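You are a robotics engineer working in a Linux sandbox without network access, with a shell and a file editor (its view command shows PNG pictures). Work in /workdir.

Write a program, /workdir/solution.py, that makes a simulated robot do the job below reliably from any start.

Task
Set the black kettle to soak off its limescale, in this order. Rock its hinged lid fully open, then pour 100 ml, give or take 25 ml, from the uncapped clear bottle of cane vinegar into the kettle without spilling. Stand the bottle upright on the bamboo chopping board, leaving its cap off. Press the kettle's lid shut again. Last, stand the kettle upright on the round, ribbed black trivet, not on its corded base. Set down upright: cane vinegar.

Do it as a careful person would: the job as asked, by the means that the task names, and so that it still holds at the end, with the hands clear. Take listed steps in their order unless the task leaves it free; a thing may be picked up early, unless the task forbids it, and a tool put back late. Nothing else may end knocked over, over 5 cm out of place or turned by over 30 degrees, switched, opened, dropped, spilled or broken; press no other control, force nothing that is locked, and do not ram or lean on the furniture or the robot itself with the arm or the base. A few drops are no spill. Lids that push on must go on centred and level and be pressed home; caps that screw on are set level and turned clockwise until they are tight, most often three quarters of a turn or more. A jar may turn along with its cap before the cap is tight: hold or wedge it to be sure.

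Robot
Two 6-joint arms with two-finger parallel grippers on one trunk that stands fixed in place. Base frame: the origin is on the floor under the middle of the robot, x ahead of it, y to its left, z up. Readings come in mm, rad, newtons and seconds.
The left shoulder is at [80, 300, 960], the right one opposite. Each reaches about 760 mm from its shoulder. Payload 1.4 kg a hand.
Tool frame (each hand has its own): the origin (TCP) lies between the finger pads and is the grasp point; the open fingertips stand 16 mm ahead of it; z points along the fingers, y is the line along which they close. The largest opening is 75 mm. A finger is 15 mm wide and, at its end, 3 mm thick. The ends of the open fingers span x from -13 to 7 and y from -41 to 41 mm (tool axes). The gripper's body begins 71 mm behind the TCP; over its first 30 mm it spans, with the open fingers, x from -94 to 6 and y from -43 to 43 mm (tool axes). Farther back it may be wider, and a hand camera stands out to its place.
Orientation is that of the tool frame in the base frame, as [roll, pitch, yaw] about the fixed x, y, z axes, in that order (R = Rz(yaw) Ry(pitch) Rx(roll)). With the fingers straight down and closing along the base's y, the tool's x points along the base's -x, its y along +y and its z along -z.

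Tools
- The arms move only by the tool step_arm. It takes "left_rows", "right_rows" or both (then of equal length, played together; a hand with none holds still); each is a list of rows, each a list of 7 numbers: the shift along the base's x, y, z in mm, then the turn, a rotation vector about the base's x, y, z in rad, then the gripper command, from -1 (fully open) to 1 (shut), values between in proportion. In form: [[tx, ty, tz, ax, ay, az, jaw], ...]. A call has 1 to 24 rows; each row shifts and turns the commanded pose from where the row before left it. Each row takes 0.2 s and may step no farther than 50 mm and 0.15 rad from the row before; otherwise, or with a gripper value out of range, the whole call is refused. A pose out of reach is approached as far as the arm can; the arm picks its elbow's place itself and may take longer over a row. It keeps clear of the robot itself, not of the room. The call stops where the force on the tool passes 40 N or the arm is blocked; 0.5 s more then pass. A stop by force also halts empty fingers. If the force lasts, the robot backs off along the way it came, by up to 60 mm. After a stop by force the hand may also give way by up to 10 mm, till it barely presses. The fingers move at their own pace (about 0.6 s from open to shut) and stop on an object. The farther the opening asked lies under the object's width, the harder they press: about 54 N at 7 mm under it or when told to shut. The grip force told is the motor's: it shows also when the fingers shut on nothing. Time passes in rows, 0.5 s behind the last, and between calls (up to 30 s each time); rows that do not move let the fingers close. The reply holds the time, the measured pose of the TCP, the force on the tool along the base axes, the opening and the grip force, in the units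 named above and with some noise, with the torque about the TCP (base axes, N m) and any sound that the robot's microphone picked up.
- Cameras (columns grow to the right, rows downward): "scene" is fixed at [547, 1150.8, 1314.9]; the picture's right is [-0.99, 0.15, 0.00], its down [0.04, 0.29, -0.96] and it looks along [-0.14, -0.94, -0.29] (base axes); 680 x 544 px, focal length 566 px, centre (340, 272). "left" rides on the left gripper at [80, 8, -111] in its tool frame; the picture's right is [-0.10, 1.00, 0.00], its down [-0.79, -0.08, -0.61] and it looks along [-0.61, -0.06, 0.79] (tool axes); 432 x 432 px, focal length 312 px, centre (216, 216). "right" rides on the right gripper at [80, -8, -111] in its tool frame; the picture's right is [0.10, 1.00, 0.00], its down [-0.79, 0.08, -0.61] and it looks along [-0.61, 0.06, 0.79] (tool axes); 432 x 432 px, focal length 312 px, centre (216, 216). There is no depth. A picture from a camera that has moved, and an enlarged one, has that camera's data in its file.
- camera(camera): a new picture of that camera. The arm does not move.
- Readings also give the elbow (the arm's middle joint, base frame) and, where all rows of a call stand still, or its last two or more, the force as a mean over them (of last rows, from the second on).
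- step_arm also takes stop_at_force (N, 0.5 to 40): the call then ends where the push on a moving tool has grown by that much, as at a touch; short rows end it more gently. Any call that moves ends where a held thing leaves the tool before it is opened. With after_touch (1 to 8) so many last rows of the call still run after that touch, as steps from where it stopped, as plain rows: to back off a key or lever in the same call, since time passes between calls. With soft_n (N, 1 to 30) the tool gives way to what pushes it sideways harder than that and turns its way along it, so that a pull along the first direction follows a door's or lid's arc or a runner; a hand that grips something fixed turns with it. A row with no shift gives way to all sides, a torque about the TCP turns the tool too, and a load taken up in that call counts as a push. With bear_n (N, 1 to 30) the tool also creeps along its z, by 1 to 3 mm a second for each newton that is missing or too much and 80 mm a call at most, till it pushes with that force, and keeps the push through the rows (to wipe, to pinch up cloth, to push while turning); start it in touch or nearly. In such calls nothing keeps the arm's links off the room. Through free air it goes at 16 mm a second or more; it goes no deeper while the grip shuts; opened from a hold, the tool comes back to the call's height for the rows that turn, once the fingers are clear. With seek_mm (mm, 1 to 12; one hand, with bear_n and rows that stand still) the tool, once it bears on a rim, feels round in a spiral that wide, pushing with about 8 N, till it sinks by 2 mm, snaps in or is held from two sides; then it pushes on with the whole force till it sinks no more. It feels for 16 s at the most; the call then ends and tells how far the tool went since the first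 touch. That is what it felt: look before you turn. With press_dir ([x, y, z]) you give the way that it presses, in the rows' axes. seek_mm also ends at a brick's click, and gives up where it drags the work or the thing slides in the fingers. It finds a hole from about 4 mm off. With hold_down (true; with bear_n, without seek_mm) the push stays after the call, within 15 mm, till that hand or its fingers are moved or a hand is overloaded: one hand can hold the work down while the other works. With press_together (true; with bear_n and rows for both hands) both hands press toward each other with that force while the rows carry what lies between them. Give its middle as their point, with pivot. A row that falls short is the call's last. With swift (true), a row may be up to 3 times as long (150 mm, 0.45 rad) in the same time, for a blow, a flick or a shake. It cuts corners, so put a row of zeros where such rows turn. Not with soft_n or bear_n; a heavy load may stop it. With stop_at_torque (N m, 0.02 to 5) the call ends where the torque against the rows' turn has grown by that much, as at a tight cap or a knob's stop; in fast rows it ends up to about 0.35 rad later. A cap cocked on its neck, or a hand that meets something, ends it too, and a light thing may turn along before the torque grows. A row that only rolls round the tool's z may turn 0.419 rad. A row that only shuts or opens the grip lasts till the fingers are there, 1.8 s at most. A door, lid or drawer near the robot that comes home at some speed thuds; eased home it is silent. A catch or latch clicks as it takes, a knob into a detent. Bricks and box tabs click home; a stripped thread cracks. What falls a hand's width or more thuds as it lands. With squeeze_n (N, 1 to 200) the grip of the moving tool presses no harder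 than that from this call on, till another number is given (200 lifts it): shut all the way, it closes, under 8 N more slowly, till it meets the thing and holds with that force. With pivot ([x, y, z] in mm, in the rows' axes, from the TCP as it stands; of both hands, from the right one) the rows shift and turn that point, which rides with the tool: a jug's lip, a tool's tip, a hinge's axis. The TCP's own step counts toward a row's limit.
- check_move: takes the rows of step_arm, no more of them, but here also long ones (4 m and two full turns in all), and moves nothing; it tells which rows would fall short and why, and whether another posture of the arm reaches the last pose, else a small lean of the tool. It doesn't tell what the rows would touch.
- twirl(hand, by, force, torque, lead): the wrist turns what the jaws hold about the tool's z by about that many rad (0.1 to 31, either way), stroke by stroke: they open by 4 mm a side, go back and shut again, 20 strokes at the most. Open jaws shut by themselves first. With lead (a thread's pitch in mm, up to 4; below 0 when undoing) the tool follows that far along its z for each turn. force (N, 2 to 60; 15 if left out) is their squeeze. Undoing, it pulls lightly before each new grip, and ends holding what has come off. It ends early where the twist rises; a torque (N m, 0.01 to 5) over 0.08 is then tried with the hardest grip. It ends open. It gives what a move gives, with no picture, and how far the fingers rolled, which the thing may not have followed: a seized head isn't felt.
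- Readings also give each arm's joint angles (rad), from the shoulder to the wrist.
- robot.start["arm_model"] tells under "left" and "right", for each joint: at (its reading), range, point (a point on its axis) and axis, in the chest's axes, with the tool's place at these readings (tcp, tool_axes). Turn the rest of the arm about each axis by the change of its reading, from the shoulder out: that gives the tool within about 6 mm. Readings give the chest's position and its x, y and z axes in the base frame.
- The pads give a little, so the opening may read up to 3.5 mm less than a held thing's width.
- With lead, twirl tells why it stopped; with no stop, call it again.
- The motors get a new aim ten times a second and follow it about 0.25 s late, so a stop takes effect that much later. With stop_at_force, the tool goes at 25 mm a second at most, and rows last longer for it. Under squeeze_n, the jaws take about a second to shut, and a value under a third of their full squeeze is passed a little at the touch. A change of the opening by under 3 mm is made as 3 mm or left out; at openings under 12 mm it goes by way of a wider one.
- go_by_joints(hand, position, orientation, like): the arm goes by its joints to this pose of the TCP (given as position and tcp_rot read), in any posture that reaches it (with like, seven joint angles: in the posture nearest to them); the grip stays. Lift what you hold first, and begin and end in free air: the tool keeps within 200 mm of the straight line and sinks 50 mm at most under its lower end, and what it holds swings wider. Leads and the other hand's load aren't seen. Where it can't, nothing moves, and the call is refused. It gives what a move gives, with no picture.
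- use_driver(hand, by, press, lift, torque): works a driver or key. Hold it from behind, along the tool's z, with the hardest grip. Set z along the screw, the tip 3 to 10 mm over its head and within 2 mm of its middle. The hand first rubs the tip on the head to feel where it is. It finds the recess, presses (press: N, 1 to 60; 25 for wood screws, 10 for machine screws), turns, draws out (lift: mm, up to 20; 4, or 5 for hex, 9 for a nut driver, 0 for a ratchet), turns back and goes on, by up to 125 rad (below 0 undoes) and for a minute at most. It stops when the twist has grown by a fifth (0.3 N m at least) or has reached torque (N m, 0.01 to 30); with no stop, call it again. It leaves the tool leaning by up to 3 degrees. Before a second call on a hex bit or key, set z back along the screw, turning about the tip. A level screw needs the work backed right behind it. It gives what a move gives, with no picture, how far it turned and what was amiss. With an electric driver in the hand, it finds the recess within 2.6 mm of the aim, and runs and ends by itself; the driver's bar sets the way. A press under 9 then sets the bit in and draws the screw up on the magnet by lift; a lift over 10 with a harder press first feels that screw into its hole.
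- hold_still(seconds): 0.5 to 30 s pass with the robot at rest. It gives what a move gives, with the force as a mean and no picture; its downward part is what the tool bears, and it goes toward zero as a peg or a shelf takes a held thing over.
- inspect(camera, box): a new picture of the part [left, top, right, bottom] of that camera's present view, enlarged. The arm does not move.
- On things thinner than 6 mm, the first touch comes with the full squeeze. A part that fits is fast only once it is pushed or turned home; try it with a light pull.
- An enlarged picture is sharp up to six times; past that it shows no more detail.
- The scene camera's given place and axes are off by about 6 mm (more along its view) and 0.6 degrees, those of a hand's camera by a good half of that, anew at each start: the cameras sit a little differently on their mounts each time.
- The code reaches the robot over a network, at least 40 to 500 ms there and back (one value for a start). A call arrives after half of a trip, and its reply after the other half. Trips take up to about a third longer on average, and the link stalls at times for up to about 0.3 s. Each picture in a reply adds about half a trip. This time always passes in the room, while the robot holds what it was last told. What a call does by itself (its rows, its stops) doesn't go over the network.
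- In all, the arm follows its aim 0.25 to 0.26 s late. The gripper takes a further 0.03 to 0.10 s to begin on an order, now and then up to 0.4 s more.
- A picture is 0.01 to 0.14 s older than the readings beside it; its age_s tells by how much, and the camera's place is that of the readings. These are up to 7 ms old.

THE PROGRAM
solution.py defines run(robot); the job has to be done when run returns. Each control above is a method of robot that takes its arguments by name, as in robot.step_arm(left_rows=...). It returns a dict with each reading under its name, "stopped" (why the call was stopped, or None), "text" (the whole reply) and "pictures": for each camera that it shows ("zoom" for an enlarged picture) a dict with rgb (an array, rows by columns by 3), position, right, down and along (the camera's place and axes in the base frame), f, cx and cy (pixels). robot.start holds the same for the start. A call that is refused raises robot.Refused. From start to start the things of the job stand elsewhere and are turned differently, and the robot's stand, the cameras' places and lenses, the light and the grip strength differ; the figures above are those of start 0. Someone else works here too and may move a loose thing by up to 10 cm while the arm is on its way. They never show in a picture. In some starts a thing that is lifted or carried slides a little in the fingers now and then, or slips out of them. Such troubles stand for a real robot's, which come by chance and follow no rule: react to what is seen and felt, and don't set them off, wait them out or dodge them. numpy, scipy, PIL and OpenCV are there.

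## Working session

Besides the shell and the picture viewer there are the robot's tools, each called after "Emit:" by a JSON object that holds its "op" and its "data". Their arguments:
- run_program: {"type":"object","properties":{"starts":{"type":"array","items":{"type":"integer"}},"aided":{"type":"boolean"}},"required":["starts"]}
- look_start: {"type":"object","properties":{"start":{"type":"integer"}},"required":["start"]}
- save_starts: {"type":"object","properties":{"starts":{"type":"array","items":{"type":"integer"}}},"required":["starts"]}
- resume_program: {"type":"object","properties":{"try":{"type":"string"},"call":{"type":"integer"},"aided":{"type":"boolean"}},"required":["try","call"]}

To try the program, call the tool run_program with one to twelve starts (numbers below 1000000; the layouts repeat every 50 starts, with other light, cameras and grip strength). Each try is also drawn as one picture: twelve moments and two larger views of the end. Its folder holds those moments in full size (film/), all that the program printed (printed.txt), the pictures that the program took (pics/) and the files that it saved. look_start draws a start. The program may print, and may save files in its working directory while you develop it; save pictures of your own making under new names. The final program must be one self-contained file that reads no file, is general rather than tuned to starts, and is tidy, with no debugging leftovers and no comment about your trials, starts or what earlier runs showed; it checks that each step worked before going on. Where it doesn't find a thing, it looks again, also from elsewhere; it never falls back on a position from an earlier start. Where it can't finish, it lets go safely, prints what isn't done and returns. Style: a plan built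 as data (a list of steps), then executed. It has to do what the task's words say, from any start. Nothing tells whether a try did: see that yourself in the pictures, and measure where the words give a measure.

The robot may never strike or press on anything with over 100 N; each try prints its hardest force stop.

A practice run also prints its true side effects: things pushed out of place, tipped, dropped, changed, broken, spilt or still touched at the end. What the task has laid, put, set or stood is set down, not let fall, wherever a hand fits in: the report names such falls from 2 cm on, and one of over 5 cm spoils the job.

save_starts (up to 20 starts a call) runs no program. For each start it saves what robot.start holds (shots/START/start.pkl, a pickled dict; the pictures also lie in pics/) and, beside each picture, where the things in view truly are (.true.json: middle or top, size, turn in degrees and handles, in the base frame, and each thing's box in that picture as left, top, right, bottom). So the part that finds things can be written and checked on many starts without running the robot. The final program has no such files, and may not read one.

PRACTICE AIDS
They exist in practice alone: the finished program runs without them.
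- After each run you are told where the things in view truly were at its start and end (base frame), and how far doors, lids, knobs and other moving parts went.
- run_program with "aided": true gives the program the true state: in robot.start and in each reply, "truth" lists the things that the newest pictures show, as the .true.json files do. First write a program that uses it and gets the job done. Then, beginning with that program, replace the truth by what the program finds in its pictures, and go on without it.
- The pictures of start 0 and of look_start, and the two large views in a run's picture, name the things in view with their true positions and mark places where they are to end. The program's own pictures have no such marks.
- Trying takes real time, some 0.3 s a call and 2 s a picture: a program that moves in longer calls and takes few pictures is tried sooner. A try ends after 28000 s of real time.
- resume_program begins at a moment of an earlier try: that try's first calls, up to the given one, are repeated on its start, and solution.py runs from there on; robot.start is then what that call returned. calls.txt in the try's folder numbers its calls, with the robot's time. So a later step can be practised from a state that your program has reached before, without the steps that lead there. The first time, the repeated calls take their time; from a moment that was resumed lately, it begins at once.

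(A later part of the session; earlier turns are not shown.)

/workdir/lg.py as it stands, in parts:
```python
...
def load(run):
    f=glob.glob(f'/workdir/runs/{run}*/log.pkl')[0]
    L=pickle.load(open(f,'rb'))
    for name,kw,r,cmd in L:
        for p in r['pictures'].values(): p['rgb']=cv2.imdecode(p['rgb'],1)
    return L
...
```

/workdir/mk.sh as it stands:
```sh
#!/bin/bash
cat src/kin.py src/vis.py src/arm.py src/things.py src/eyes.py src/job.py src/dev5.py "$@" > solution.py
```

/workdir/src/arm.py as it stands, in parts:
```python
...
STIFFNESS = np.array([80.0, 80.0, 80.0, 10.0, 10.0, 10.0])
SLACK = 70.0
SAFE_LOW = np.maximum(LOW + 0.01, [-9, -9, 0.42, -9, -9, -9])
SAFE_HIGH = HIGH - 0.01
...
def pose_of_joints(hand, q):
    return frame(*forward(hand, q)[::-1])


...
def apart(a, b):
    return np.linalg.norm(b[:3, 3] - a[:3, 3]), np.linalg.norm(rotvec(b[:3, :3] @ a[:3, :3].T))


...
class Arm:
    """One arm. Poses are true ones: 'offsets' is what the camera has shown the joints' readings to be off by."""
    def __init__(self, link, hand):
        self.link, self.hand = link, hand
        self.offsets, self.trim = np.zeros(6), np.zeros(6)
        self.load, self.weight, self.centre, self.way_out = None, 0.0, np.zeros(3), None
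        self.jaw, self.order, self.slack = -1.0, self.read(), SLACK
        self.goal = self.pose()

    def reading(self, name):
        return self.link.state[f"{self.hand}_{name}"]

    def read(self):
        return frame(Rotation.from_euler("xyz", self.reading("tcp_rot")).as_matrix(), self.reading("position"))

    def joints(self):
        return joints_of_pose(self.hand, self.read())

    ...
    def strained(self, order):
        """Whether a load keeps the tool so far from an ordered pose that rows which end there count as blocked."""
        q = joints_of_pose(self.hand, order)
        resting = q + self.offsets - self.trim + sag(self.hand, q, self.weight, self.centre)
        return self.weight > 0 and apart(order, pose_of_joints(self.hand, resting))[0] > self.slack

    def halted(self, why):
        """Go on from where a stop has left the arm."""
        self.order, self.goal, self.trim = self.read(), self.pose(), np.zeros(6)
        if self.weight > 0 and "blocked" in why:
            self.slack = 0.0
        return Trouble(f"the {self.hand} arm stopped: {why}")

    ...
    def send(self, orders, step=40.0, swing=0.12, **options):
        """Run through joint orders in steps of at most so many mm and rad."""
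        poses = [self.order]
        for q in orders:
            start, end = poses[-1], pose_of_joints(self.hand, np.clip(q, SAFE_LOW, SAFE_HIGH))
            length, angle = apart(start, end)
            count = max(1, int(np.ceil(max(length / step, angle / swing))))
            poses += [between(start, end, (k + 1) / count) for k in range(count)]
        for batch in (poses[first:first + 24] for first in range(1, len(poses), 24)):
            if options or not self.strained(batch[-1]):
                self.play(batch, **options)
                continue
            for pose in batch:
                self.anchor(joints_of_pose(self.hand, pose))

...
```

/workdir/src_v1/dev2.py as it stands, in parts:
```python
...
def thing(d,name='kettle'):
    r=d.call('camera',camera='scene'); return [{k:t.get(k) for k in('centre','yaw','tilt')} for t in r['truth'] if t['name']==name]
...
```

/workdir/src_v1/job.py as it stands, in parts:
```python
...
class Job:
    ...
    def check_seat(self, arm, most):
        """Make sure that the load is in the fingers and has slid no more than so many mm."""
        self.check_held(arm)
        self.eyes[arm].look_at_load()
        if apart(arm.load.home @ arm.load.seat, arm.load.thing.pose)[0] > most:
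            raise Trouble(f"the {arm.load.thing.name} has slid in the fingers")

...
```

```bash
cd /workdir && ls runs/048_start44/o*bottle* | tr '\n' ' '; python3 - <<'E'
import cv2,numpy as np,pickle
r='runs/048_start44/'
ims=[cv2.resize(cv2.imread(r+'o%03d_bottle.jpg'%n),(480,480)) for n in (143,365,559,793,1015,1213)]
cv2.imwrite('v.png',np.vstack([np.hstack(ims[:3]),np.hstack(ims[3:])]))
L=pickle.load(open(r+'log.pkl','rb'))
g=None
for n,(name,kw,rr,c) in enumerate(L):
    x=rr.get('right_finger_gap')
    if 130<n<1232 and x and (g is None or abs(x-g)>0.35): print(n,name,x,end=' | '); g=x
print()
for n in (143,254,365,383,421,422,559,561,562,587,611,793,904,1015,1074,1075,1213):
    for t in L[n][2].get('truth') or []:
        if t['name']=='cane vinegar bottle': print(n,L[n][0],t['centre'],t['tilt'],t['yaw'],L[n][2].get('right_position'))
E
```

```text
runs/048_start44/o061_bottle.jpg runs/048_start44/o064_bottle.jpg runs/048_start44/o067_bottle.jpg runs/048_start44/o074_bottle.jpg runs/048_start44/o086_bottle.jpg runs/048_start44/o092_bottle.jpg runs/048_start44/o094_bottle.jpg runs/048_start44/o097_bottle.jpg runs/048_start44/o1015_bottle.jpg runs/048_start44/o118_bottle.jpg runs/048_start44/o1213_bottle.jpg runs/048_start44/o1234_bottle.jpg runs/048_start44/o1239_bottle.jpg runs/048_start44/o1241_bottle.jpg runs/048_start44/o1244_bottle.jpg runs/048_start44/o1250_bottle.jpg runs/048_start44/o1260_bottle.jpg runs/048_start44/o126_bottle.jpg runs/048_start44/o129_bottle.jpg runs/048_start44/o132_bottle.jpg runs/048_start44/o143_bottle.jpg runs/048_start44/o254_bottle.jpg runs/048_start44/o365_bottle.jpg runs/048_start44/o559_bottle.jpg runs/048_start44/o624_bottle.jpg runs/048_start44/o632_bottle.jpg runs/048_start44/o634_bottle.jpg runs/048_start44/o638_bottle.jpg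 runs/048_start44/o655_bottle.jpg runs/048_start44/o691_bottle.jpg runs/048_start44/o699_bottle.jpg runs/048_start44/o701_bottle.jpg runs/048_start44/o704_bottle.jpg runs/048_start44/o721_bottle.jpg runs/048_start44/o763_bottle.jpg runs/048_start44/o771_bottle.jpg runs/048_start44/o773_bottle.jpg runs/048_start44/o776_bottle.jpg runs/048_start44/o793_bottle.jpg runs/048_start44/o904_bottle.jpg 131 step_arm 74.5 | 137 step_arm 56.3 | 328 go_by_joints 55.3 | 369 go_by_joints 54.6 | 508 go_by_joints 54.2 | 531 go_by_joints 53.8 | 542 go_by_joints 53.2 | 603 go_by_joints 52.6 | 612 step_arm 74.6 | 641 step_arm 55.7 | 647 go_by_joints 56.4 | 648 go_by_joints 55.7 | 678 step_arm 74.7 | 707 step_arm 55.7 | 750 step_arm 74.9 | 779 step_arm 55.9 | 
143 camera [527.0, 74.0, 1065.0] 1 126.0 None
254 camera [529.0, 60.0, 1082.0] 2 123.0 None
365 camera [528.0, 59.0, 1084.0] 3 119.0 None
383 inspect [512.0, -26.0, 1139.0] 67 70.0 None
421 hold_still [510.0, -19.0, 1156.0] 86 21.0 [495.7, -15.4, 1194.1]
422 inspect [510.0, -19.0, 1156.0] 86 21.0 None
559 camera [517.0, 49.0, 1079.0] 0 118.0 None
561 inspect [501.0, -28.0, 1141.0] 67 71.0 None
562 step_arm [499.0, -23.0, 1142.0] 82 39.0 [500.8, -24.4, 1179.4]
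587 go_by_joints [516.0, 44.0, 1069.0] 2 117.0 [521.8, 70.5, 1111.4]
611 inspect [521.0, 66.0, 1020.0] 2 119.0 None
793 camera [530.0, 73.0, 1068.0] 0 119.0 None
904 camera [529.0, 69.0, 1084.0] 2 119.0 None
1015 camera [529.0, 69.0, 1084.0] 3 116.0 None
1074 hold_still [517.0, -24.0, 1156.0] 89 10.0 [491.2, -18.0, 1193.5]
1075 inspect [517.0, -24.0, 1156.0] 89 10.0 None
1213 camera [530.0, 69.0, 1080.0] 5 115.0 None
```

View /workdir/v.png

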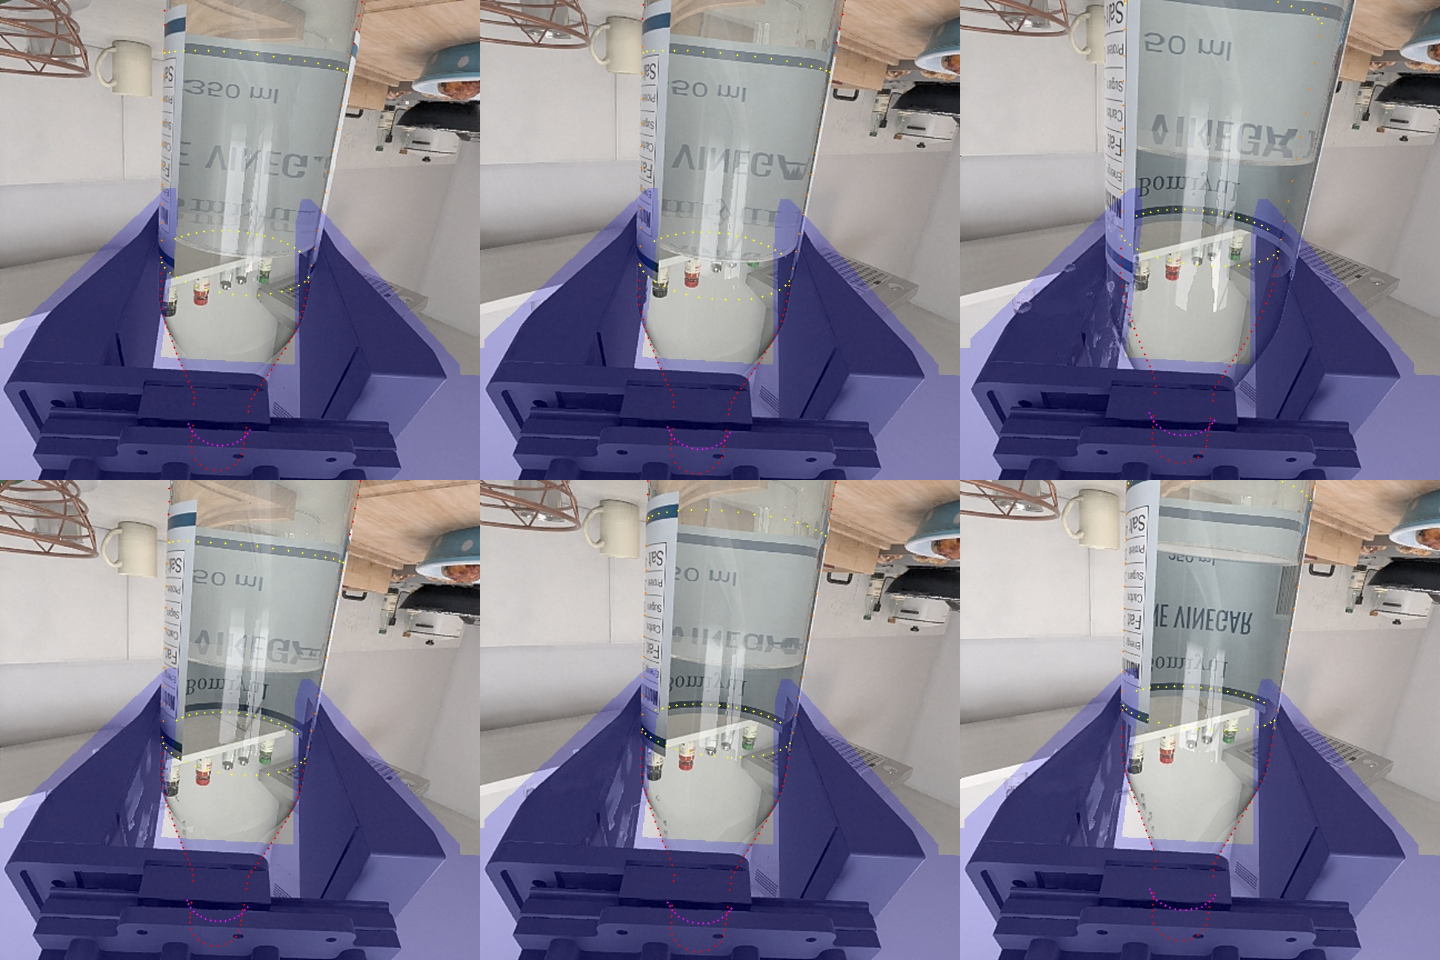

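```bash
cd /workdir && grep -n 'taper' src/things.py; sed -n '/def look_at_load/,/^$/p' src/eyes.py; python3 - <<'E'
import pickle,glob,numpy as np
for f in sorted(glob.glob('runs/04[3]*/log.pkl')+glob.glob('runs/036*/log.pkl')):
    L=pickle.load(open(f,'rb')); s=f.split('/')[1]+' '
    for hand in ('right','left'):
        cur=None
        for n,(name,kw,r,c) in enumerate(L):
            g=r.get(hand+'_finger_gap')
            if g is None: continue
            rows=kw.get(hand+'_rows')
            if rows and 'squeeze_n' in kw: cur=[g,[],kw['squeeze_n']]
            elif rows and rows[-1][6]<0.9 and cur:
                if len(cur[1])>5: d=np.array(cur[1])-cur[0]; s+='%s%d:%.0f[%.1f %.1f] '%(hand[0],cur[2],cur[0],d.min(),d.max())
                cur=None
            elif cur: cur[1].append(g)
    print(s)
E
```

```text
25:    and the 'share' of its marks that were found. 'taper' (mm) is how far the fingers' gap may change in one grip."""
28:    body, cover, has_front, least_share, taper = [], [], False, 0.45, 3.0
117:    name, radius, middle, size, grain, least_share, taper = "bottle", 25.0, 100.0, 135.0, 3.0, 0.36, 6.0
    def look_at_load(self):
        """Correct the pose that the held thing has in the fingers."""
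        load, picture = self.arm.load, self.take()

036_start11 l30:27[0.0 0.0] l30:27[0.0 0.0] 
036_start17 l30:26[0.0 0.0] l30:26[0.0 0.0] 
036_start3 l30:27[0.0 0.0] l30:27[0.0 0.0] 
036_start9 l30:27[0.0 0.0] l30:27[-0.1 0.0] 
043_start20 r28:57[0.0 0.0] r200:22[-0.2 0.0] l30:26[0.0 0.0] l30:26[0.0 0.0] 
043_start21 r28:57[-1.9 0.0] r200:22[-0.2 0.0] l30:27[0.0 0.0] l30:27[0.0 0.0] 
043_start22 r28:56[-0.1 0.0] r200:22[0.0 0.0] l30:26[0.0 0.0] l30:26[0.0 0.0] 
043_start23 r28:56[-0.6 0.0] r200:22[0.0 0.0] l30:27[0.0 0.0] l30:27[-0.8 0.0] 
043_start24 r28:56[-0.2 0.0] r200:22[-0.1 0.0] l30:27[-0.3 0.0] l30:27[-0.1 -0.1] l30:26[-0.2 0.0] 
043_start25 r28:56[-0.3 0.0] r200:22[-1.0 0.0] l30:26[0.0 0.0] l30:26[0.0 0.0] 
043_start26 r28:57[0.0 0.0] r200:22[0.0 0.0] l30:26[-0.3 -0.3] l30:26[0.0 0.0] 
043_start27 r28:56[0.0 0.0] r200:22[0.0 0.0] l30:26[0.0 0.0] l30:26[0.0 0.0] 
043_start28 r28:57[-1.1 0.0] r200:22[-0.3 0.0] l30:32[0.0 0.0] l30:27[0.0 0.0] l30:26[-0.4 0.0] 
043_start29 r28:56[0.0 0.0] r200:22[0.0 0.0] l30:29[0.0 0.0] l30:26[0.0 0.0] l30:26[0.0 0.0] 
```

```bash
cd /workdir && python3 - <<'E'
p='/workdir/src/arm.py'; s=open(p).read()
s=s.replace("SLACK = 70.0\n","")
s=s.replace("self.jaw, self.order, self.slack = -1.0, self.read(), SLACK","self.jaw, self.order, self.slack = -1.0, self.read(), 1.0")
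s=s.replace('''        """Whether a load keeps the tool so far from an ordered pose that rows which end there count as blocked."""''','''        """Whether a load keeps the tool so far from an ordered pose that rows ending there may count as blocked."""''')
s=s.replace('''        return self.weight > 0 and apart(order, pose_of_joints(self.hand, resting))[0] > self.slack
''','''        length, angle = apart(order, pose_of_joints(self.hand, resting))
        return self.weight > 0 and max(length / 70, angle / 0.18) > self.slack
''')
s=s.replace('''        """Go on from where a stop has left the arm."""''','''        """Go on from where a stop has left the arm. Once blocked under a load, it carries loads by its joints."""''')
s=s.replace('''        """Run through joint orders in steps of at most so many mm and rad."""''','''        """Run through joint orders in steps of at most so many mm and rad: as rows or, under strain, by the joints."""''')
open(p,'w').write(s)
p='/workdir/src/job.py'; s=open(p).read()
s=s.replace('''        if apart(arm.load.home @ arm.load.seat, arm.load.thing.pose)[0] > most:
''','''        crept = abs(arm.reading("finger_gap") - arm.load.gap) > 2.4
        if crept or apart(arm.load.home @ arm.load.seat, arm.load.thing.pose)[0] > most:
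''')
open(p,'w').write(s)
E
cat > force0.py <<'E'
_i=Arm.__init__
def _init(self,*a): _i(self,*a); self.slack=0.0
Arm.__init__=_init
E
./mk.sh force0.py
```

```text
(no output)
```

Emit:
{"op": "run_program", "data": {"starts": [44,24,33,22], "aided": true}}

```text
start 44: the program ran to its end; ended at 901 s after 725 calls; force stops 0; side effects: none; picture: runs/049_start44/film.png
truly, at the start (base frame, mm): kettle lid middle [532.0, -166.0, 1099.0], turned to -0.0 degrees (shut 0.0, open 82.0); cane vinegar bottle middle [690.0, 214.0, 1001.0], turned 146.0 degrees; kettle middle [529.0, -194.0, 998.0], turned -95.0 degrees; trivet top [515.0, 63.0, 918.0], turned -170.0 degrees; kettle switch middle [431.0, -210.0, 922.0], turned to -0.0 degrees (shut 0.0, open 14.0); bottle cap middle [550.0, 240.0, 909.0], turned -90.0 degrees; mug middle [530.0, -410.0, 947.0], turned -150.0 degrees; trivet middle [515.0, 63.0, 909.0], turned -170.0 degrees; spotted baking dish middle [550.0, 550.0, 939.0], turned -105.0 degrees; browned chicken drumstick middle [580.0, 514.0, 947.0], turned -90.0 degrees; browned chicken thigh middle [534.0, 590.0, 946.0], turned -90.0 degrees; bamboo chopping board middle [615.0, 519.0, 914.0], turned -92.0 degrees; crockery cupboard door middle [455.0, 337.0, 510.0], turned to 0.0 degrees (shut 0.0, open 94.0)
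truly, at the end (base frame, mm): kettle lid middle [525.0, 53.0, 1117.0], turned to -0.0 degrees (shut 0.0, open 82.0); cane vinegar bottle middle [687.0, 374.0, 1019.0], turned 154.0 degrees; kettle middle [534.0, 27.0, 1016.0], turned -69.0 degrees; mug middle [530.0, -410.0, 947.0], turned -150.0 degrees; kettle switch middle [452.0, -29.0, 940.0], turned to 0.0 degrees (shut 0.0, open 14.0)
truly, parts that move: kettle lid turns from 0 (shut) to 82 (open) degrees: -0 at the start, -0 to 82 on the way, -0 at the end; kettle switch turns from 0 (shut) to 14 (open) degrees: -0 at the start, -0 to -0 on the way, 0 at the end; crockery cupboard door turns from 0 (shut) to 94 (open) degrees: 0 at the start, 0 to 0 on the way, 0 at the end
Poured 98 ml by weight

start 24: the program ran to its end; ended at 823 s after 826 calls; force stops 0; side effects: none; picture: runs/049_start24/film.png
truly, at the start (base frame, mm): kettle lid middle [608.0, -273.0, 1099.0], turned to -0.0 degrees (shut 0.0, open 82.0); cane vinegar bottle middle [748.0, 56.0, 1001.0], turned 19.0 degrees; kettle middle [580.0, -272.0, 998.0], turned 177.0 degrees; chopping board top [660.0, 370.0, 918.0], turned -90.0 degrees; trivet top [572.0, -57.0, 918.0], turned -76.0 degrees; kettle switch middle [560.0, -174.0, 922.0], turned to -0.0 degrees (shut 0.0, open 14.0); spotted baking dish middle [600.0, 400.0, 939.0], turned -105.0 degrees; browned chicken thigh middle [584.0, 440.0, 946.0], turned -90.0 degrees; browned chicken drumstick middle [630.0, 364.0, 947.0], turned -90.0 degrees; trivet middle [572.0, -57.0, 909.0], turned -76.0 degrees; bottle cap middle [600.0, 90.0, 909.0], turned -90.0 degrees; bamboo chopping board middle [665.0, 369.0, 914.0], turned -92.0 degrees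; mug middle [580.0, -560.0, 947.0], turned -150.0 degrees; crockery cupboard door middle [505.0, 187.0, 510.0], turned to 0.0 degrees (shut 0.0, open 94.0)
truly, at the end (base frame, mm): kettle lid middle [576.0, -64.0, 1117.0], turned to -0.0 degrees (shut 0.0, open 82.0); cane vinegar bottle middle [743.0, 224.0, 1019.0], turned 36.0 degrees; kettle middle [582.0, -92.0, 1016.0], turned -77.0 degrees; chopping board top [660.0, 370.0, 918.0], turned -90.0 degrees; kettle switch middle [494.0, -137.0, 940.0], turned to 0.0 degrees (shut 0.0, open 14.0)
truly, parts that move: kettle lid turns from 0 (shut) to 82 (open) degrees: -0 at the start, -0 to 82 on the way, -0 at the end; kettle switch turns from 0 (shut) to 14 (open) degrees: -0 at the start, -0 to -0 on the way, 0 at the end; crockery cupboard door turns from 0 (shut) to 94 (open) degrees: 0 at the start, 0 to 0 on the way, 0 at the end
Trouble with 'pour 100 ml of vinegar into the kettle': the bottle has slid in the fingers
Poured 92 ml by weight

start 33: the program ran to its end; ended at 846 s after 722 calls; force stops 0; side effects: none; picture: runs/049_start33/film.png
truly, at the start (base frame, mm): kettle lid middle [468.0, -218.0, 1099.0], turned to -0.0 degrees (shut 0.0, open 82.0); cane vinegar bottle middle [632.0, 135.0, 1001.0], turned 78.0 degrees; kettle middle [490.0, -235.0, 998.0], turned -37.0 degrees; chopping board top [560.0, 470.0, 918.0], turned -90.0 degrees; trivet top [480.0, 40.0, 918.0], turned -90.0 degrees; mug middle [480.0, -460.0, 947.0], turned -150.0 degrees; bottle cap middle [500.0, 190.0, 909.0], turned -90.0 degrees; spotted baking dish middle [500.0, 500.0, 939.0], turned -105.0 degrees; browned chicken drumstick middle [530.0, 464.0, 947.0], turned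 -90.0 degrees; trivet middle [480.0, 40.0, 909.0], turned -90.0 degrees; browned chicken thigh middle [484.0, 540.0, 946.0], turned -90.0 degrees; bamboo chopping board middle [565.0, 469.0, 914.0], turned -92.0 degrees; crockery cupboard door middle [405.0, 287.0, 510.0], turned to 0.0 degrees (shut 0.0, open 94.0)
truly, at the end (base frame, mm): kettle lid middle [482.0, 36.0, 1117.0], turned to -0.0 degrees (shut 0.0, open 82.0); cane vinegar bottle middle [683.0, 329.0, 1019.0], turned 99.0 degrees; kettle middle [490.0, 10.0, 1016.0], turned -72.0 degrees; chopping board top [560.0, 470.0, 918.0], turned -90.0 degrees; mug middle [480.0, -460.0, 947.0], turned -150.0 degrees; kettle switch middle [406.0, -44.0, 940.0], turned to 0.0 degrees (shut 0.0, open 14.0); browned chicken thigh middle [484.0, 540.0, 946.0], turned -90.0 degrees
truly, parts that move: kettle lid turns from 0 (shut) to 82 (open) degrees: -0 at the start, -0 to 82 on the way, -0 at the end; crockery cupboard door turns from 0 (shut) to 94 (open) degrees: 0 at the start, 0 to 0 on the way, 0 at the end; kettle switch turns from 0 (shut) to 14 (open) degrees: -0 at the start, -0 to -0 on the way, 0 at the end
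Poured 89 ml by weight

start 22: the program ran to its end; ended at 789 s after 749 calls; force stops 0; side effects: none; picture: runs/049_start22/film.png
truly, at the start (base frame, mm): kettle lid middle [519.0, -233.0, 1099.0], turned to -0.0 degrees (shut 0.0, open 82.0); cane vinegar bottle middle [680.0, 141.0, 1001.0], turned 59.0 degrees; kettle middle [520.0, -205.0, 998.0], turned 88.0 degrees; chopping board top [610.0, 470.0, 918.0], turned -90.0 degrees; trivet top [513.0, 46.0, 918.0], turned -169.0 degrees; bottle cap middle [550.0, 190.0, 909.0], turned -90.0 degrees; mug middle [530.0, -460.0, 947.0], turned -150.0 degrees; spotted baking dish middle [550.0, 500.0, 939.0], turned -105.0 degrees; trivet middle [513.0, 46.0, 909.0], turned -169.0 degrees; kettle switch middle [617.0, -183.0, 922.0], turned to -0.0 degrees (shut 0.0, open 14.0); browned chicken drumstick middle [580.0, 464.0, 947.0], turned -90.0 degrees; browned chicken thigh middle [534.0, 540.0, 946.0], turned -90.0 degrees; bamboo chopping board middle [615.0, 469.0, 914.0], turned -92.0 degrees; crockery cupboard door middle [455.0, 287.0, 510.0], turned to 0.0 degrees (shut 0.0, open 94.0)
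truly, at the end (base frame, mm): kettle lid middle [520.0, 39.0, 1117.0], turned to -0.0 degrees (shut 0.0, open 82.0); cane vinegar bottle middle [713.0, 320.0, 1019.0], turned 75.0 degrees; kettle middle [529.0, 12.0, 1016.0], turned -69.0 degrees; chopping board top [610.0, 470.0, 918.0], turned -90.0 degrees; kettle switch middle [448.0, -45.0, 940.0], turned to 0.0 degrees (shut 0.0, open 14.0); mug middle [530.0, -460.0, 947.0], turned -150.0 degrees
truly, parts that move: kettle lid turns from 0 (shut) to 82 (open) degrees: -0 at the start, -0 to 82 on the way, -0 at the end; kettle switch turns from 0 (shut) to 14 (open) degrees: -0 at the start, -0 to -0 on the way, 0 at the end; crockery cupboard door turns from 0 (shut) to 94 (open) degrees: 0 at the start, 0 to 0 on the way, 0 at the end
Poured 91 ml by weight
```

```bash
cd /workdir && cp final_v1.py solution.py; for s in 44 24 33 22; do echo == $s; grep -E 'TROUBLE|!!|poured|sink|down|err \[.*foot|true tilt|seat' runs/049_start$s/notes.txt | cut -c1-150; done; cat lv3.py
```

```text
== 44
   seat 84 share 0.75 [-0.1  0.2  0.4] [-0.1  0.8  0.2]
   sink 105 6:3.1(7) 2:4.2(3) -2:1.8(1) -6:1.2(0) -10:0.1(-0)
   down 113 t 177.3 p [ 532.   73. 1096.] off [-0.1 -0.9 10. ] [-0.6 -0.9  0.1] lag 20 gap 26.9 ofs [-0.4 -1.1  1.6 -1.6  0.8  1.6]
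      err [4. 1.] tilt 0 foot 918
   seat 145 share 0.55 [ 3.8 -0.2  0. ] [-0.   0.9  0.1]
   seat 211 share 0.54 [ 0.6 -0.2 -1.7] [-0.   0.4 -0. ]
   seat 277 share 0.57 [ 0.1 -0.2 -0. ] [-0.   0.1  0. ]
     true tilt 88 err [1. 7. 2.]
   seat 426 share 0.63 [ 6.5 -0.5 -2.1] [-0.1 -2.4  0.3]
   poured 426 229.19 154.57 87.72 1.88 154.02
     true tilt 89 err [-2. 10.  1.]
   seat 578 share 0.63 [ 0.1 -0.5 -0. ] [-0.1 -0.   0.2]
   poured 578 229.19 131.03 88.94 1.83 130.32
   sink 587 6:2.9(16) 2:4.9(12) -2:3.6(8) -6:4.0(4) -10:4.0(-0) -14:5.7(-6) -18:2.2(-8) -22:0.1(-8)
   down 601 t 713.9 p [ 534.   91. 1007.] off [ 2.1 -0.3 14. ] [ 1.1 -1.1 -0.2] lag 5 gap 55.5 ofs [ 0.   5.8 -5.4  7.6 -0.8  1.5]
      err [-4. 17.] tilt 3 foot 910
   seat 627 share 0.78 [-0.2 -0.2  0.6] [0.  1.1 0. ]
   sink 654 6:4.3(7) 2:2.6(4) -2:1.0(3) -6:-0.1(3)
   down 660 t 792.5 p [ 690.  376. 1099.] off [2.9 1.4 9.4] [ 0.3 -1.4  0.1] lag 6 gap 26.8 ofs [-0.3 -1.3  1.9 -2.   0.6  1.4]
      err [4. 2.] tilt 1 foot 921
   seat 699 share 0.90 [ 3.1 -0.   4.6] [-0.2  3.6  0.7]
   down 716 t 883.2 p [ 564.  -50. 1011.] off [ -5.1  -5.9 -10.9] [-2.6 -0.2  0.8] lag 11 gap 21.9 ofs [ 0.1  5.3 -4.   7.  -0.7  1.1]
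      err [-1. 12.] tilt 0 yaw -4 lid 0/-0.0 foot 902
== 24
   seat 111 share 0.77 [-2.1 -0.2  3.3] [-0.   0.7 -0.3]
   sink 131 6:2.4(18) 2:1.1(17) -2:1.3(15) -6:2.9(13) -10:3.3(9) -14:4.0(5) -18:2.9(3) -22:-0.4(3)
   down 145 t 187.9 p [ 590.  -59. 1096.] off [-0.3  0.6 24.8] [-1.3 -1.5  0.1] lag 13 gap 26.8 ofs [-0.1 -1.4  1.4 -1.9 -0.6 -1.3]
      err [ 7. -1.] tilt 2 foot 921
   seat 181 share 0.70 [23.9  0.   7.5] [ 0.2 -0.7 -0.5]
TROUBLE 181 ['pour', 'check_seat'] the bottle has slid in the fingers
   sink 190 6:2.9(15) 2:2.0(13) -2:1.1(12) -6:2.3(10) -10:2.5(8) -14:3.4(4) -18:0.1(4) -22:0.3(4)
   down 204 t 247.8 p [ 597.  -66. 1034.] off [ 1.6 -0.7 25.7] [ 0.9 -2.4  0.1] lag 9 gap 55.7 ofs [ 0.5 -0.6  0.2  0.2 -0.5 -1.2]
      err [10.  3.] tilt 2 foot 922
   seat 243 share 0.71 [-0.8 -0.1 -1.2] [ 0.   0.1 -0.1]
   seat 309 share 0.74 [ 0.1 -0.1  0. ] [ 0.   0.1 -0.1]
   seat 375 share 0.71 [ 0.1 -0.1 -0. ] [ 0.  -0.  -0.1]
     true tilt 89 err [ 2.  2. -2.]
   seat 528 share 0.67 [21.2 -0.2  5.8] [ 0.1 -2.3 -0.2]
   poured 528 195.45 127.19 89.14 1.81 126.31
     true tilt 91 err [ 1.  2. -2.]
   seat 682 share 0.69 [-1.  -0.2  0.7] [ 0.1 -0.8 -0.4]
   poured 682 195.45 103.45 90.67 2.15 104.9
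   sink 690 6:4.1(13) 2:3.8(9) -2:4.3(5) -6:2.1(3) -10:-0.2(3)
   down 698 t 667.1 p [ 592.  -65. 1029.] off [ 0.1  1.5 13.1] [ 0.6 -1.2  0. ] lag 3 gap 55.7 ofs [ 0.6 -1.1  0.7  0.  -0.2 -1.2]
      err [7. 4.] tilt 5 foot 921
   seat 727 share 0.82 [-4.1 -0.1  2.5] [-0.   0.9  0. ]
   sink 754 6:5.4(6) 2:2.6(3) -2:0.2(3) -6:0.2(3)
   down 760 t 732.3 p [ 745.  225. 1095.] off [1.3 0.4 8.8] [-0.3 -1.2  0.1] lag 17 gap 26.4 ofs [-0.3 -1.3  1.4 -1.9  0.1 -1. ]
      err [ 8. -2.] tilt 1 foot 921
   seat 801 share 0.91 [-1.5  0.3  1.9] [-0.2  2.4  0.4]
   down 817 t 808.9 p [ 612. -180. 1018.] off [-1.5 -1.9  1.5] [-1.5 -2.6  0.7] lag 22 gap 21.9 ofs [ 0.4 -1.3  0.7 -0.4  0.2 -0.9]
      err [14.  5.] tilt 1 yaw -4 lid 0/-0.0 foot 915
== 33
   seat 87 share 0.77 [ 0.4 -0.1  1.5] [-0.   1.1  0. ]
   sink 105 6:3.0(7) 2:2.4(5) -2:1.2(3) -6:0.0(3)
   down 111 t 169.2 p [ 499.   45. 1100.] off [ 2.5 -0.6  9.4] [-0.4 -0.7  0. ] lag 18 gap 26.8 ofs [-0.2  1.6 -1.6  2.   0.7  0.3]
      err [ 2. -4.] tilt 0 foot 921
   seat 145 share 0.51 [ 0.2  0.2 -1.3] [-0.   0.1  0. ]
   seat 212 share 0.54 [0.1 0.2 0. ] [-0.   0.2  0. ]
   seat 278 share 0.50 [ 0.1  0.2 -0.1] [-0.   0.2  0. ]
     true tilt 88 err [ 5.  1. -2.]
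   seat 427 share 0.62 [0.1 0.1 0. ] [ 0.   0.4 -0. ]
   poured 427 219.02 157.38 87.79 2.17 158.19
     true tilt 90 err [ 6.  1. -3.]
   seat 580 share 0.62 [ 0.   0.1 -0.1] [ 0.   0.1 -0. ]
   poured 580 219.02 129.61 89.52 2.5 132.15
   sink 590 6:3.4(10) 2:5.2(5) -2:3.0(2) -6:0.5(1) -10:-0.1(1)
   down 598 t 667.1 p [ 510.   55. 1007.] off [ 2.7  1.2 11.5] [ 1.1 -1.4  0.1] lag 3 gap 56.2 ofs [ 0.6  0.  -0.3  0.2 -0.9  2.5]
      err [6. 4.] tilt 2 foot 919
   seat 623 share 0.78 [ 2.8 -0.3  1.9] [ 0.   1.7 -0.3]
   sink 650 6:5.9(7) 2:3.9(3) -2:2.3(1) -6:3.3(-2) -10:0.6(-3) -14:-0.0(-3)
   down 660 t 744.4 p [ 680.  333. 1096.] off [ 4.1  0.8 11.2] [ 0.2 -1.4  0.1] lag 5 gap 26.6 ofs [-0.2  1.6 -1.5  2.2  0.5  0.7]
      err [-0.  3.] tilt 1 foot 915
   seat 697 share 0.84 [-2.6  0.3  3.6] [-0.1  2.4  0.5]
   down 713 t 827.7 p [ 532.  -76. 1017.] off [ 1.2 -2.9  1.4] [-1.1 -2.8  0.2] lag 22 gap 21.8 ofs [ 0.8 -0.1 -0.8  0.2 -1.6  2.8]
      err [18.  8.] tilt 1 yaw -3 lid 0/-0.0 foot 916
== 22
   seat 115 share 0.82 [-0.1 -0.1  0.7] [ 0.   1.2 -0.1]
   sink 134 6:4.0(7) 2:3.4(4) -2:0.4(3) -6:0.1(3)
   down 140 t 202.9 p [ 537.   44. 1099.] off [-0.4 -1.   9.2] [-0.7 -1.  -0.2] lag 23 gap 26.2 ofs [-0.5  1.  -1.   1.1  1.9  5.4]
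      err [2. 2.] tilt 1 foot 921
   seat 176 share 0.69 [-1.2  0.3 -0.2] [-0.1 -0.2  0.3]
   seat 242 share 0.66 [ 0.1  0.3 -0. ] [-0.1 -0.   0.3]
   seat 308 share 0.60 [0.  0.3 0. ] [-0.1 -0.   0.3]
     true tilt 86 err [ 5. -1. -0.]
   seat 455 share 0.63 [ 0.   0.2 -0. ] [-0.1 -0.1  0.2]
   poured 455 247.61 184.13 86.18 1.94 183.86
     true tilt 88 err [ 5. -0. -1.]
   seat 605 share 0.64 [0.1 0.3 0. ] [-0.   0.1  0.1]
   poured 605 247.61 156.3 87.94 2.35 158.64
   sink 615 6:3.3(8) 2:3.6(4) -2:2.3(2) -6:0.3(1)
   down 621 t 627.0 p [ 545.   44. 1006.] off [2.2 0.2 7.3] [ 0.6 -0.9 -0. ] lag 6 gap 56.3 ofs [-0.7  0.7 -0.5  0.8  1.3  1. ]
      err [7. 1.] tilt 1 foot 919
   seat 650 share 0.81 [ 1.3 -0.2  0.8] [ 0.   1.  -0.1]
   sink 676 6:5.4(3) 2:4.1(-1) -2:0.4(-1) -6:0.1(-1)
   down 682 t 694.5 p [ 713.  322. 1096.] off [5.6 1.  4.9] [-0.1 -0.8  0. ] lag 13 gap 26.1 ofs [-0.2  1.  -0.6  1.   0.5  5.8]
      err [0. 1.] tilt 1 foot 917
   seat 723 share 0.77 [-2.4  0.4  2.6] [-0.1  2.1  0.4]
   down 739 t 772.5 p [ 572.  -74. 1017.] off [-0.1 -1.3  0.7] [-1.3 -2.5  0.4] lag 21 gap 22.1 ofs [-0.7  0.4 -0.7  0.7  0.9  0.9]
      err [18.  6.] tilt 1 yaw -5 lid 0/-0.0 foot 914
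  !! 741 out of reach
import sys,json,glob,os,numpy as np,cv2
from final_v1 import *
GAP=120.
def gam(a,g): return (255*(a/255.)**g).astype(np.uint8)
def pose_in(pic,foot):
    b=Bottle(); b.pose=frame(position=foot); here=b.seen_from(pic.pose); span=np.arange(-44,45,2.)
    ch=np.array([frame(position=(u,v,0)) for u in span for v in span]); sc=scan(pic,b.marks(here),here,ch,2.0)
    tc0=ch[np.argmax(sc)]@here[0]
    x,sh=fit([pic],b.marks,lambda x:[nudged(tc0,x,(0,0,100))]*2,np.zeros(6),[5,5,12,.03,.03,.03],(6,4,3,2,1.5,1))
    return nudged(tc0,x,(0,0,100)),sh
def ruler(pic,tc,H=640):
    eye=np.linalg.inv(tc)[:3,3]; a=np.arctan2(eye[1],eye[0])
    P=pic.pixels(carry(tc,np.vstack([ring(38,10),ring(38,130)]))); lo=P.min(0).astype(int); hi=P.max(0).astype(int)
    k=H/(hi-lo)[1]
    im=cv2.warpAffine(gam(pic.rgb,.8),np.array([[k,0,-k*lo[0]],[0,k,-k*lo[1]]],float),(int(k*(hi-lo)[0]),H),flags=cv2.INTER_CUBIC)
    l,h=np.percentile(im,(3,99)); im=np.clip((im-l)*255./(h-l),0,255).astype(np.uint8)
    for z in range(10,131,5):
        for da in (-1.2,-.6,0,.6,1.2):
            q=(pic.pixels(carry(tc,[28*np.cos(a+da),28*np.sin(a+da),z]))-lo)*k; cv2.circle(im,tuple(q.round().astype(int)),2 if z%10==0 else 1,(255,0,0),-1)
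        if z%10==0: cv2.putText(im,str(z),(2,int(((pic.pixels(carry(tc,[28*np.cos(a),28*np.sin(a),z]))-lo)*k)[1])+4),0,.5,(255,255,0),2)
    return im
def rad(p): return np.degrees(np.arctan2(p[1]-300,p[0]-60))
def both(run,s,t,e):
    calls=[l.split() for l in open(f'runs/{run}/calls.txt')]; holds=[int(c[0]) for c in calls if c[3]=='hold_still']
    shots=[int(c[0]) for c in calls if c[3] in('camera','inspect')]; files=sorted(f for f in glob.glob(f'runs/{run}/pics/*.json') if 'true' not in f and not os.path.basename(f).startswith('000'))
    assert len(shots)==len(files),(len(shots),len(files))
    t=(t[0]+18,t[1]); ty=s[2]+rad(t)-rad(s)
    spots=[[(s[0],s[1],900,s[2]),(*t,918,ty)],[(*t,918,e[2]-rad(e)+rad(t)),(e[0],e[1],918,e[2])]]
    ims=[]
    for k in (0,1):
        C=[]
        for i,f in zip(shots,files):
            if 'true' in f or (i>holds[0] if k==0 else i<holds[-1]): continue
            p={a:np.array(b) for a,b in json.load(open(f)).items()}
            for *foot,yaw in spots[k]:
                d=p['position']-foot-60*Z; res=p['f']/np.linalg.norm(d); loc=-np.array([p['right'],p['down'],p['along']])@d
                u=(loc[:2]/loc[2]*p['f']+(p['cx'],p['cy'])); size=cv2.imread(f[:-4]+'png').shape[1::-1] if res>.9 else (1,1)
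                if res<.9 or loc[2]<0 or (u/size).min()<.12 or (u/size).max()>.88: continue
                off=abs(np.degrees(wrap(np.arctan2(d[1],d[0])-np.radians(yaw+GAP)))); C.append((max(off,25)-4*min(res,2.5),off,i,f,foot))
        for _,off,i,f,foot in sorted(C):
            p=json.load(open(f)); p['rgb']=cv2.imread(f[:-4]+'png')[:,:,::-1].copy(); pic=Picture(p); tc,sh=pose_in(pic,np.array(foot,float))
            if sh>.55: break
        im=ruler(pic,tc); cv2.putText(im,f'{run[9:]} {"before" if k==0 else "after"}',(40,20),0,.6,(0,255,0),2); ims.append(im); print(run,i,round(off),round(sh,2),end='; ')
    return ims
def sheet(runs,name):
    ims=sum([both(*r) for r in runs],[]); W=300
    ims=[cv2.resize(im,(W,640)) for im in ims]; ims+=[0*ims[0]]*(-len(ims)%6)
    cv2.imwrite(name,np.vstack([np.hstack(ims[i:i+6]) for i in range(0,len(ims),6)])[:,:,::-1])
if __name__=='__main__':
    D={30:((750,38,-173),(580,-60),(736,221,-171)),31:((639,153,12),(453,34),(658,320,28)),32:((652,-71,138),(498,-41),(677,272,166)),33:((632,135,78),(480,40),(676,324,106)),34:((733,47,141),(578,-38),(759,224,157)),35:((666,100,-65),(511,-10),(658,270,-50)),36:((574,151,-113),(478,-5),(664,332,-95)),37:((638,197,32),(463,85),(622,373,47)),38:((671,42,-92),(530,-10),(670,271,-73)),39:((632,153,87),(480,40),(642,318,111))}
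    R=[(f'044_start{k}',*v) for k,v in D.items()]
    sheet(R[:6],'v/lv_a.png'); sheet(R[6:],'v/lv_b.png')
```

```bash
cd /workdir && python3 build.py && cp solution.py final_v2.py && wc -l solution.py && diff final_v1.py final_v2.py
```

```text
unused local genuine picture
1606 lines
1605 solution.py
403c403
<         self.jaw, self.order = -1.0, self.read()
---
>         self.jaw, self.order, self.slack = -1.0, self.read(), 1.0
445a446,478
>     def strained(self, order):
>         """Whether a load keeps the tool so far from an ordered pose that rows ending there may count as blocked."""
>         q = joints_of_pose(self.hand, order)
>         resting = q + self.offsets - self.trim + sag(self.hand, q, self.weight, self.centre)
>         length, angle = apart(order, pose_of_joints(self.hand, resting))
>         return self.weight > 0 and max(length / 70, angle / 0.18) > self.slack
> 
>     def halted(self, why):
>         """Go on from where a stop has left the arm. Once blocked under a load, it carries loads by its joints."""
>         self.order, self.goal, self.trim = self.read(), self.pose(), np.zeros(6)
>         if self.weight > 0 and "blocked" in why:
>             self.slack = 0.0
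>         return Trouble(f"the {self.hand} arm stopped: {why}")
> 
>     def play(self, poses, **options):
>         """Go through up to 24 ordered poses in one call."""
>         poses = [self.order, *poses]
>         rows = [[*(b - a)[:3, 3].tolist(), *rotvec(b[:3, :3] @ a[:3, :3].T).tolist(), self.jaw]
>                 for a, b in zip(poses, poses[1:])]
>         try:
>             reply = self.link.call("step_arm", **{f"{self.hand}_rows": rows}, **options)
>         except Trouble:
>             self.order = min(poses, key=lambda pose: np.dot(apart(pose, self.read()), (1, 200)))
>             self.goal = self.pose()
>             raise
>         self.order = poses[-1]
>         if reply["stopped"]:
>             raise self.halted(reply["stopped"])
>         if "out of reach" in reply["text"]:
>             trouble = self.halted("out of reach")
>             self.anchor(self.order_for(self.goal))
>             raise trouble
> 
447c480
<         """Run through joint orders in rows of at most so many mm and rad."""
---
>         """Run through joint orders in steps of at most so many mm and rad: as rows or, under strain, by the joints."""
454,468c487,492
<         rows = [[*(b - a)[:3, 3].tolist(), *rotvec(b[:3, :3] @ a[:3, :3].T).tolist(), self.jaw]
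<                 for a, b in zip(poses, poses[1:])]
<         for first in range(0, len(rows), 24):
<             try:
<                 reply = self.link.call("step_arm", **{f"{self.hand}_rows": rows[first:first + 24]}, **options)
<             except Trouble:
<                 self.order = min(poses[first:first + 25], key=lambda pose: np.dot(apart(pose, self.read()), (1, 200)))
<                 self.goal = self.pose()
<                 raise
<             self.order = poses[min(first + 24, len(rows))]
<             if reply["stopped"] or "out of reach" in reply["text"]:
<                 self.order, self.goal, self.trim = self.read(), self.pose(), np.zeros(6)
<                 if not reply["stopped"]:
<                     self.anchor(self.order_for(self.goal))
<                 raise Trouble(f"the {self.hand} arm stopped: {reply['stopped'] or 'out of reach'}")
---
>         for batch in (poses[first:first + 24] for first in range(1, len(poses), 24)):
>             if options or not self.strained(batch[-1]):
>                 self.play(batch, **options)
>                 continue
>             for pose in batch:
>                 self.anchor(joints_of_pose(self.hand, pose))
523,525c547,549
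<         self.link.call("go_by_joints", hand=self.hand, position=pose[:3, 3].tolist(),
<                        orientation=Rotation.from_matrix(pose[:3, :3]).as_euler("xyz").tolist(),
<                        like=list(self.reading("joint angles")))
---
>         reply = self.link.call("go_by_joints", hand=self.hand, position=pose[:3, 3].tolist(),
>                                orientation=Rotation.from_matrix(pose[:3, :3]).as_euler("xyz").tolist(),
>                                like=list(self.reading("joint angles")))
526a551,552
>         if reply["stopped"]:
>             raise self.halted(reply["stopped"])
1170c1196,1197
<         if apart(arm.load.home @ arm.load.seat, arm.load.thing.pose)[0] > most:
---
>         crept = abs(arm.reading("finger_gap") - arm.load.gap) > 2.4
>         if crept or apart(arm.load.home @ arm.load.seat, arm.load.thing.pose)[0] > most:
```

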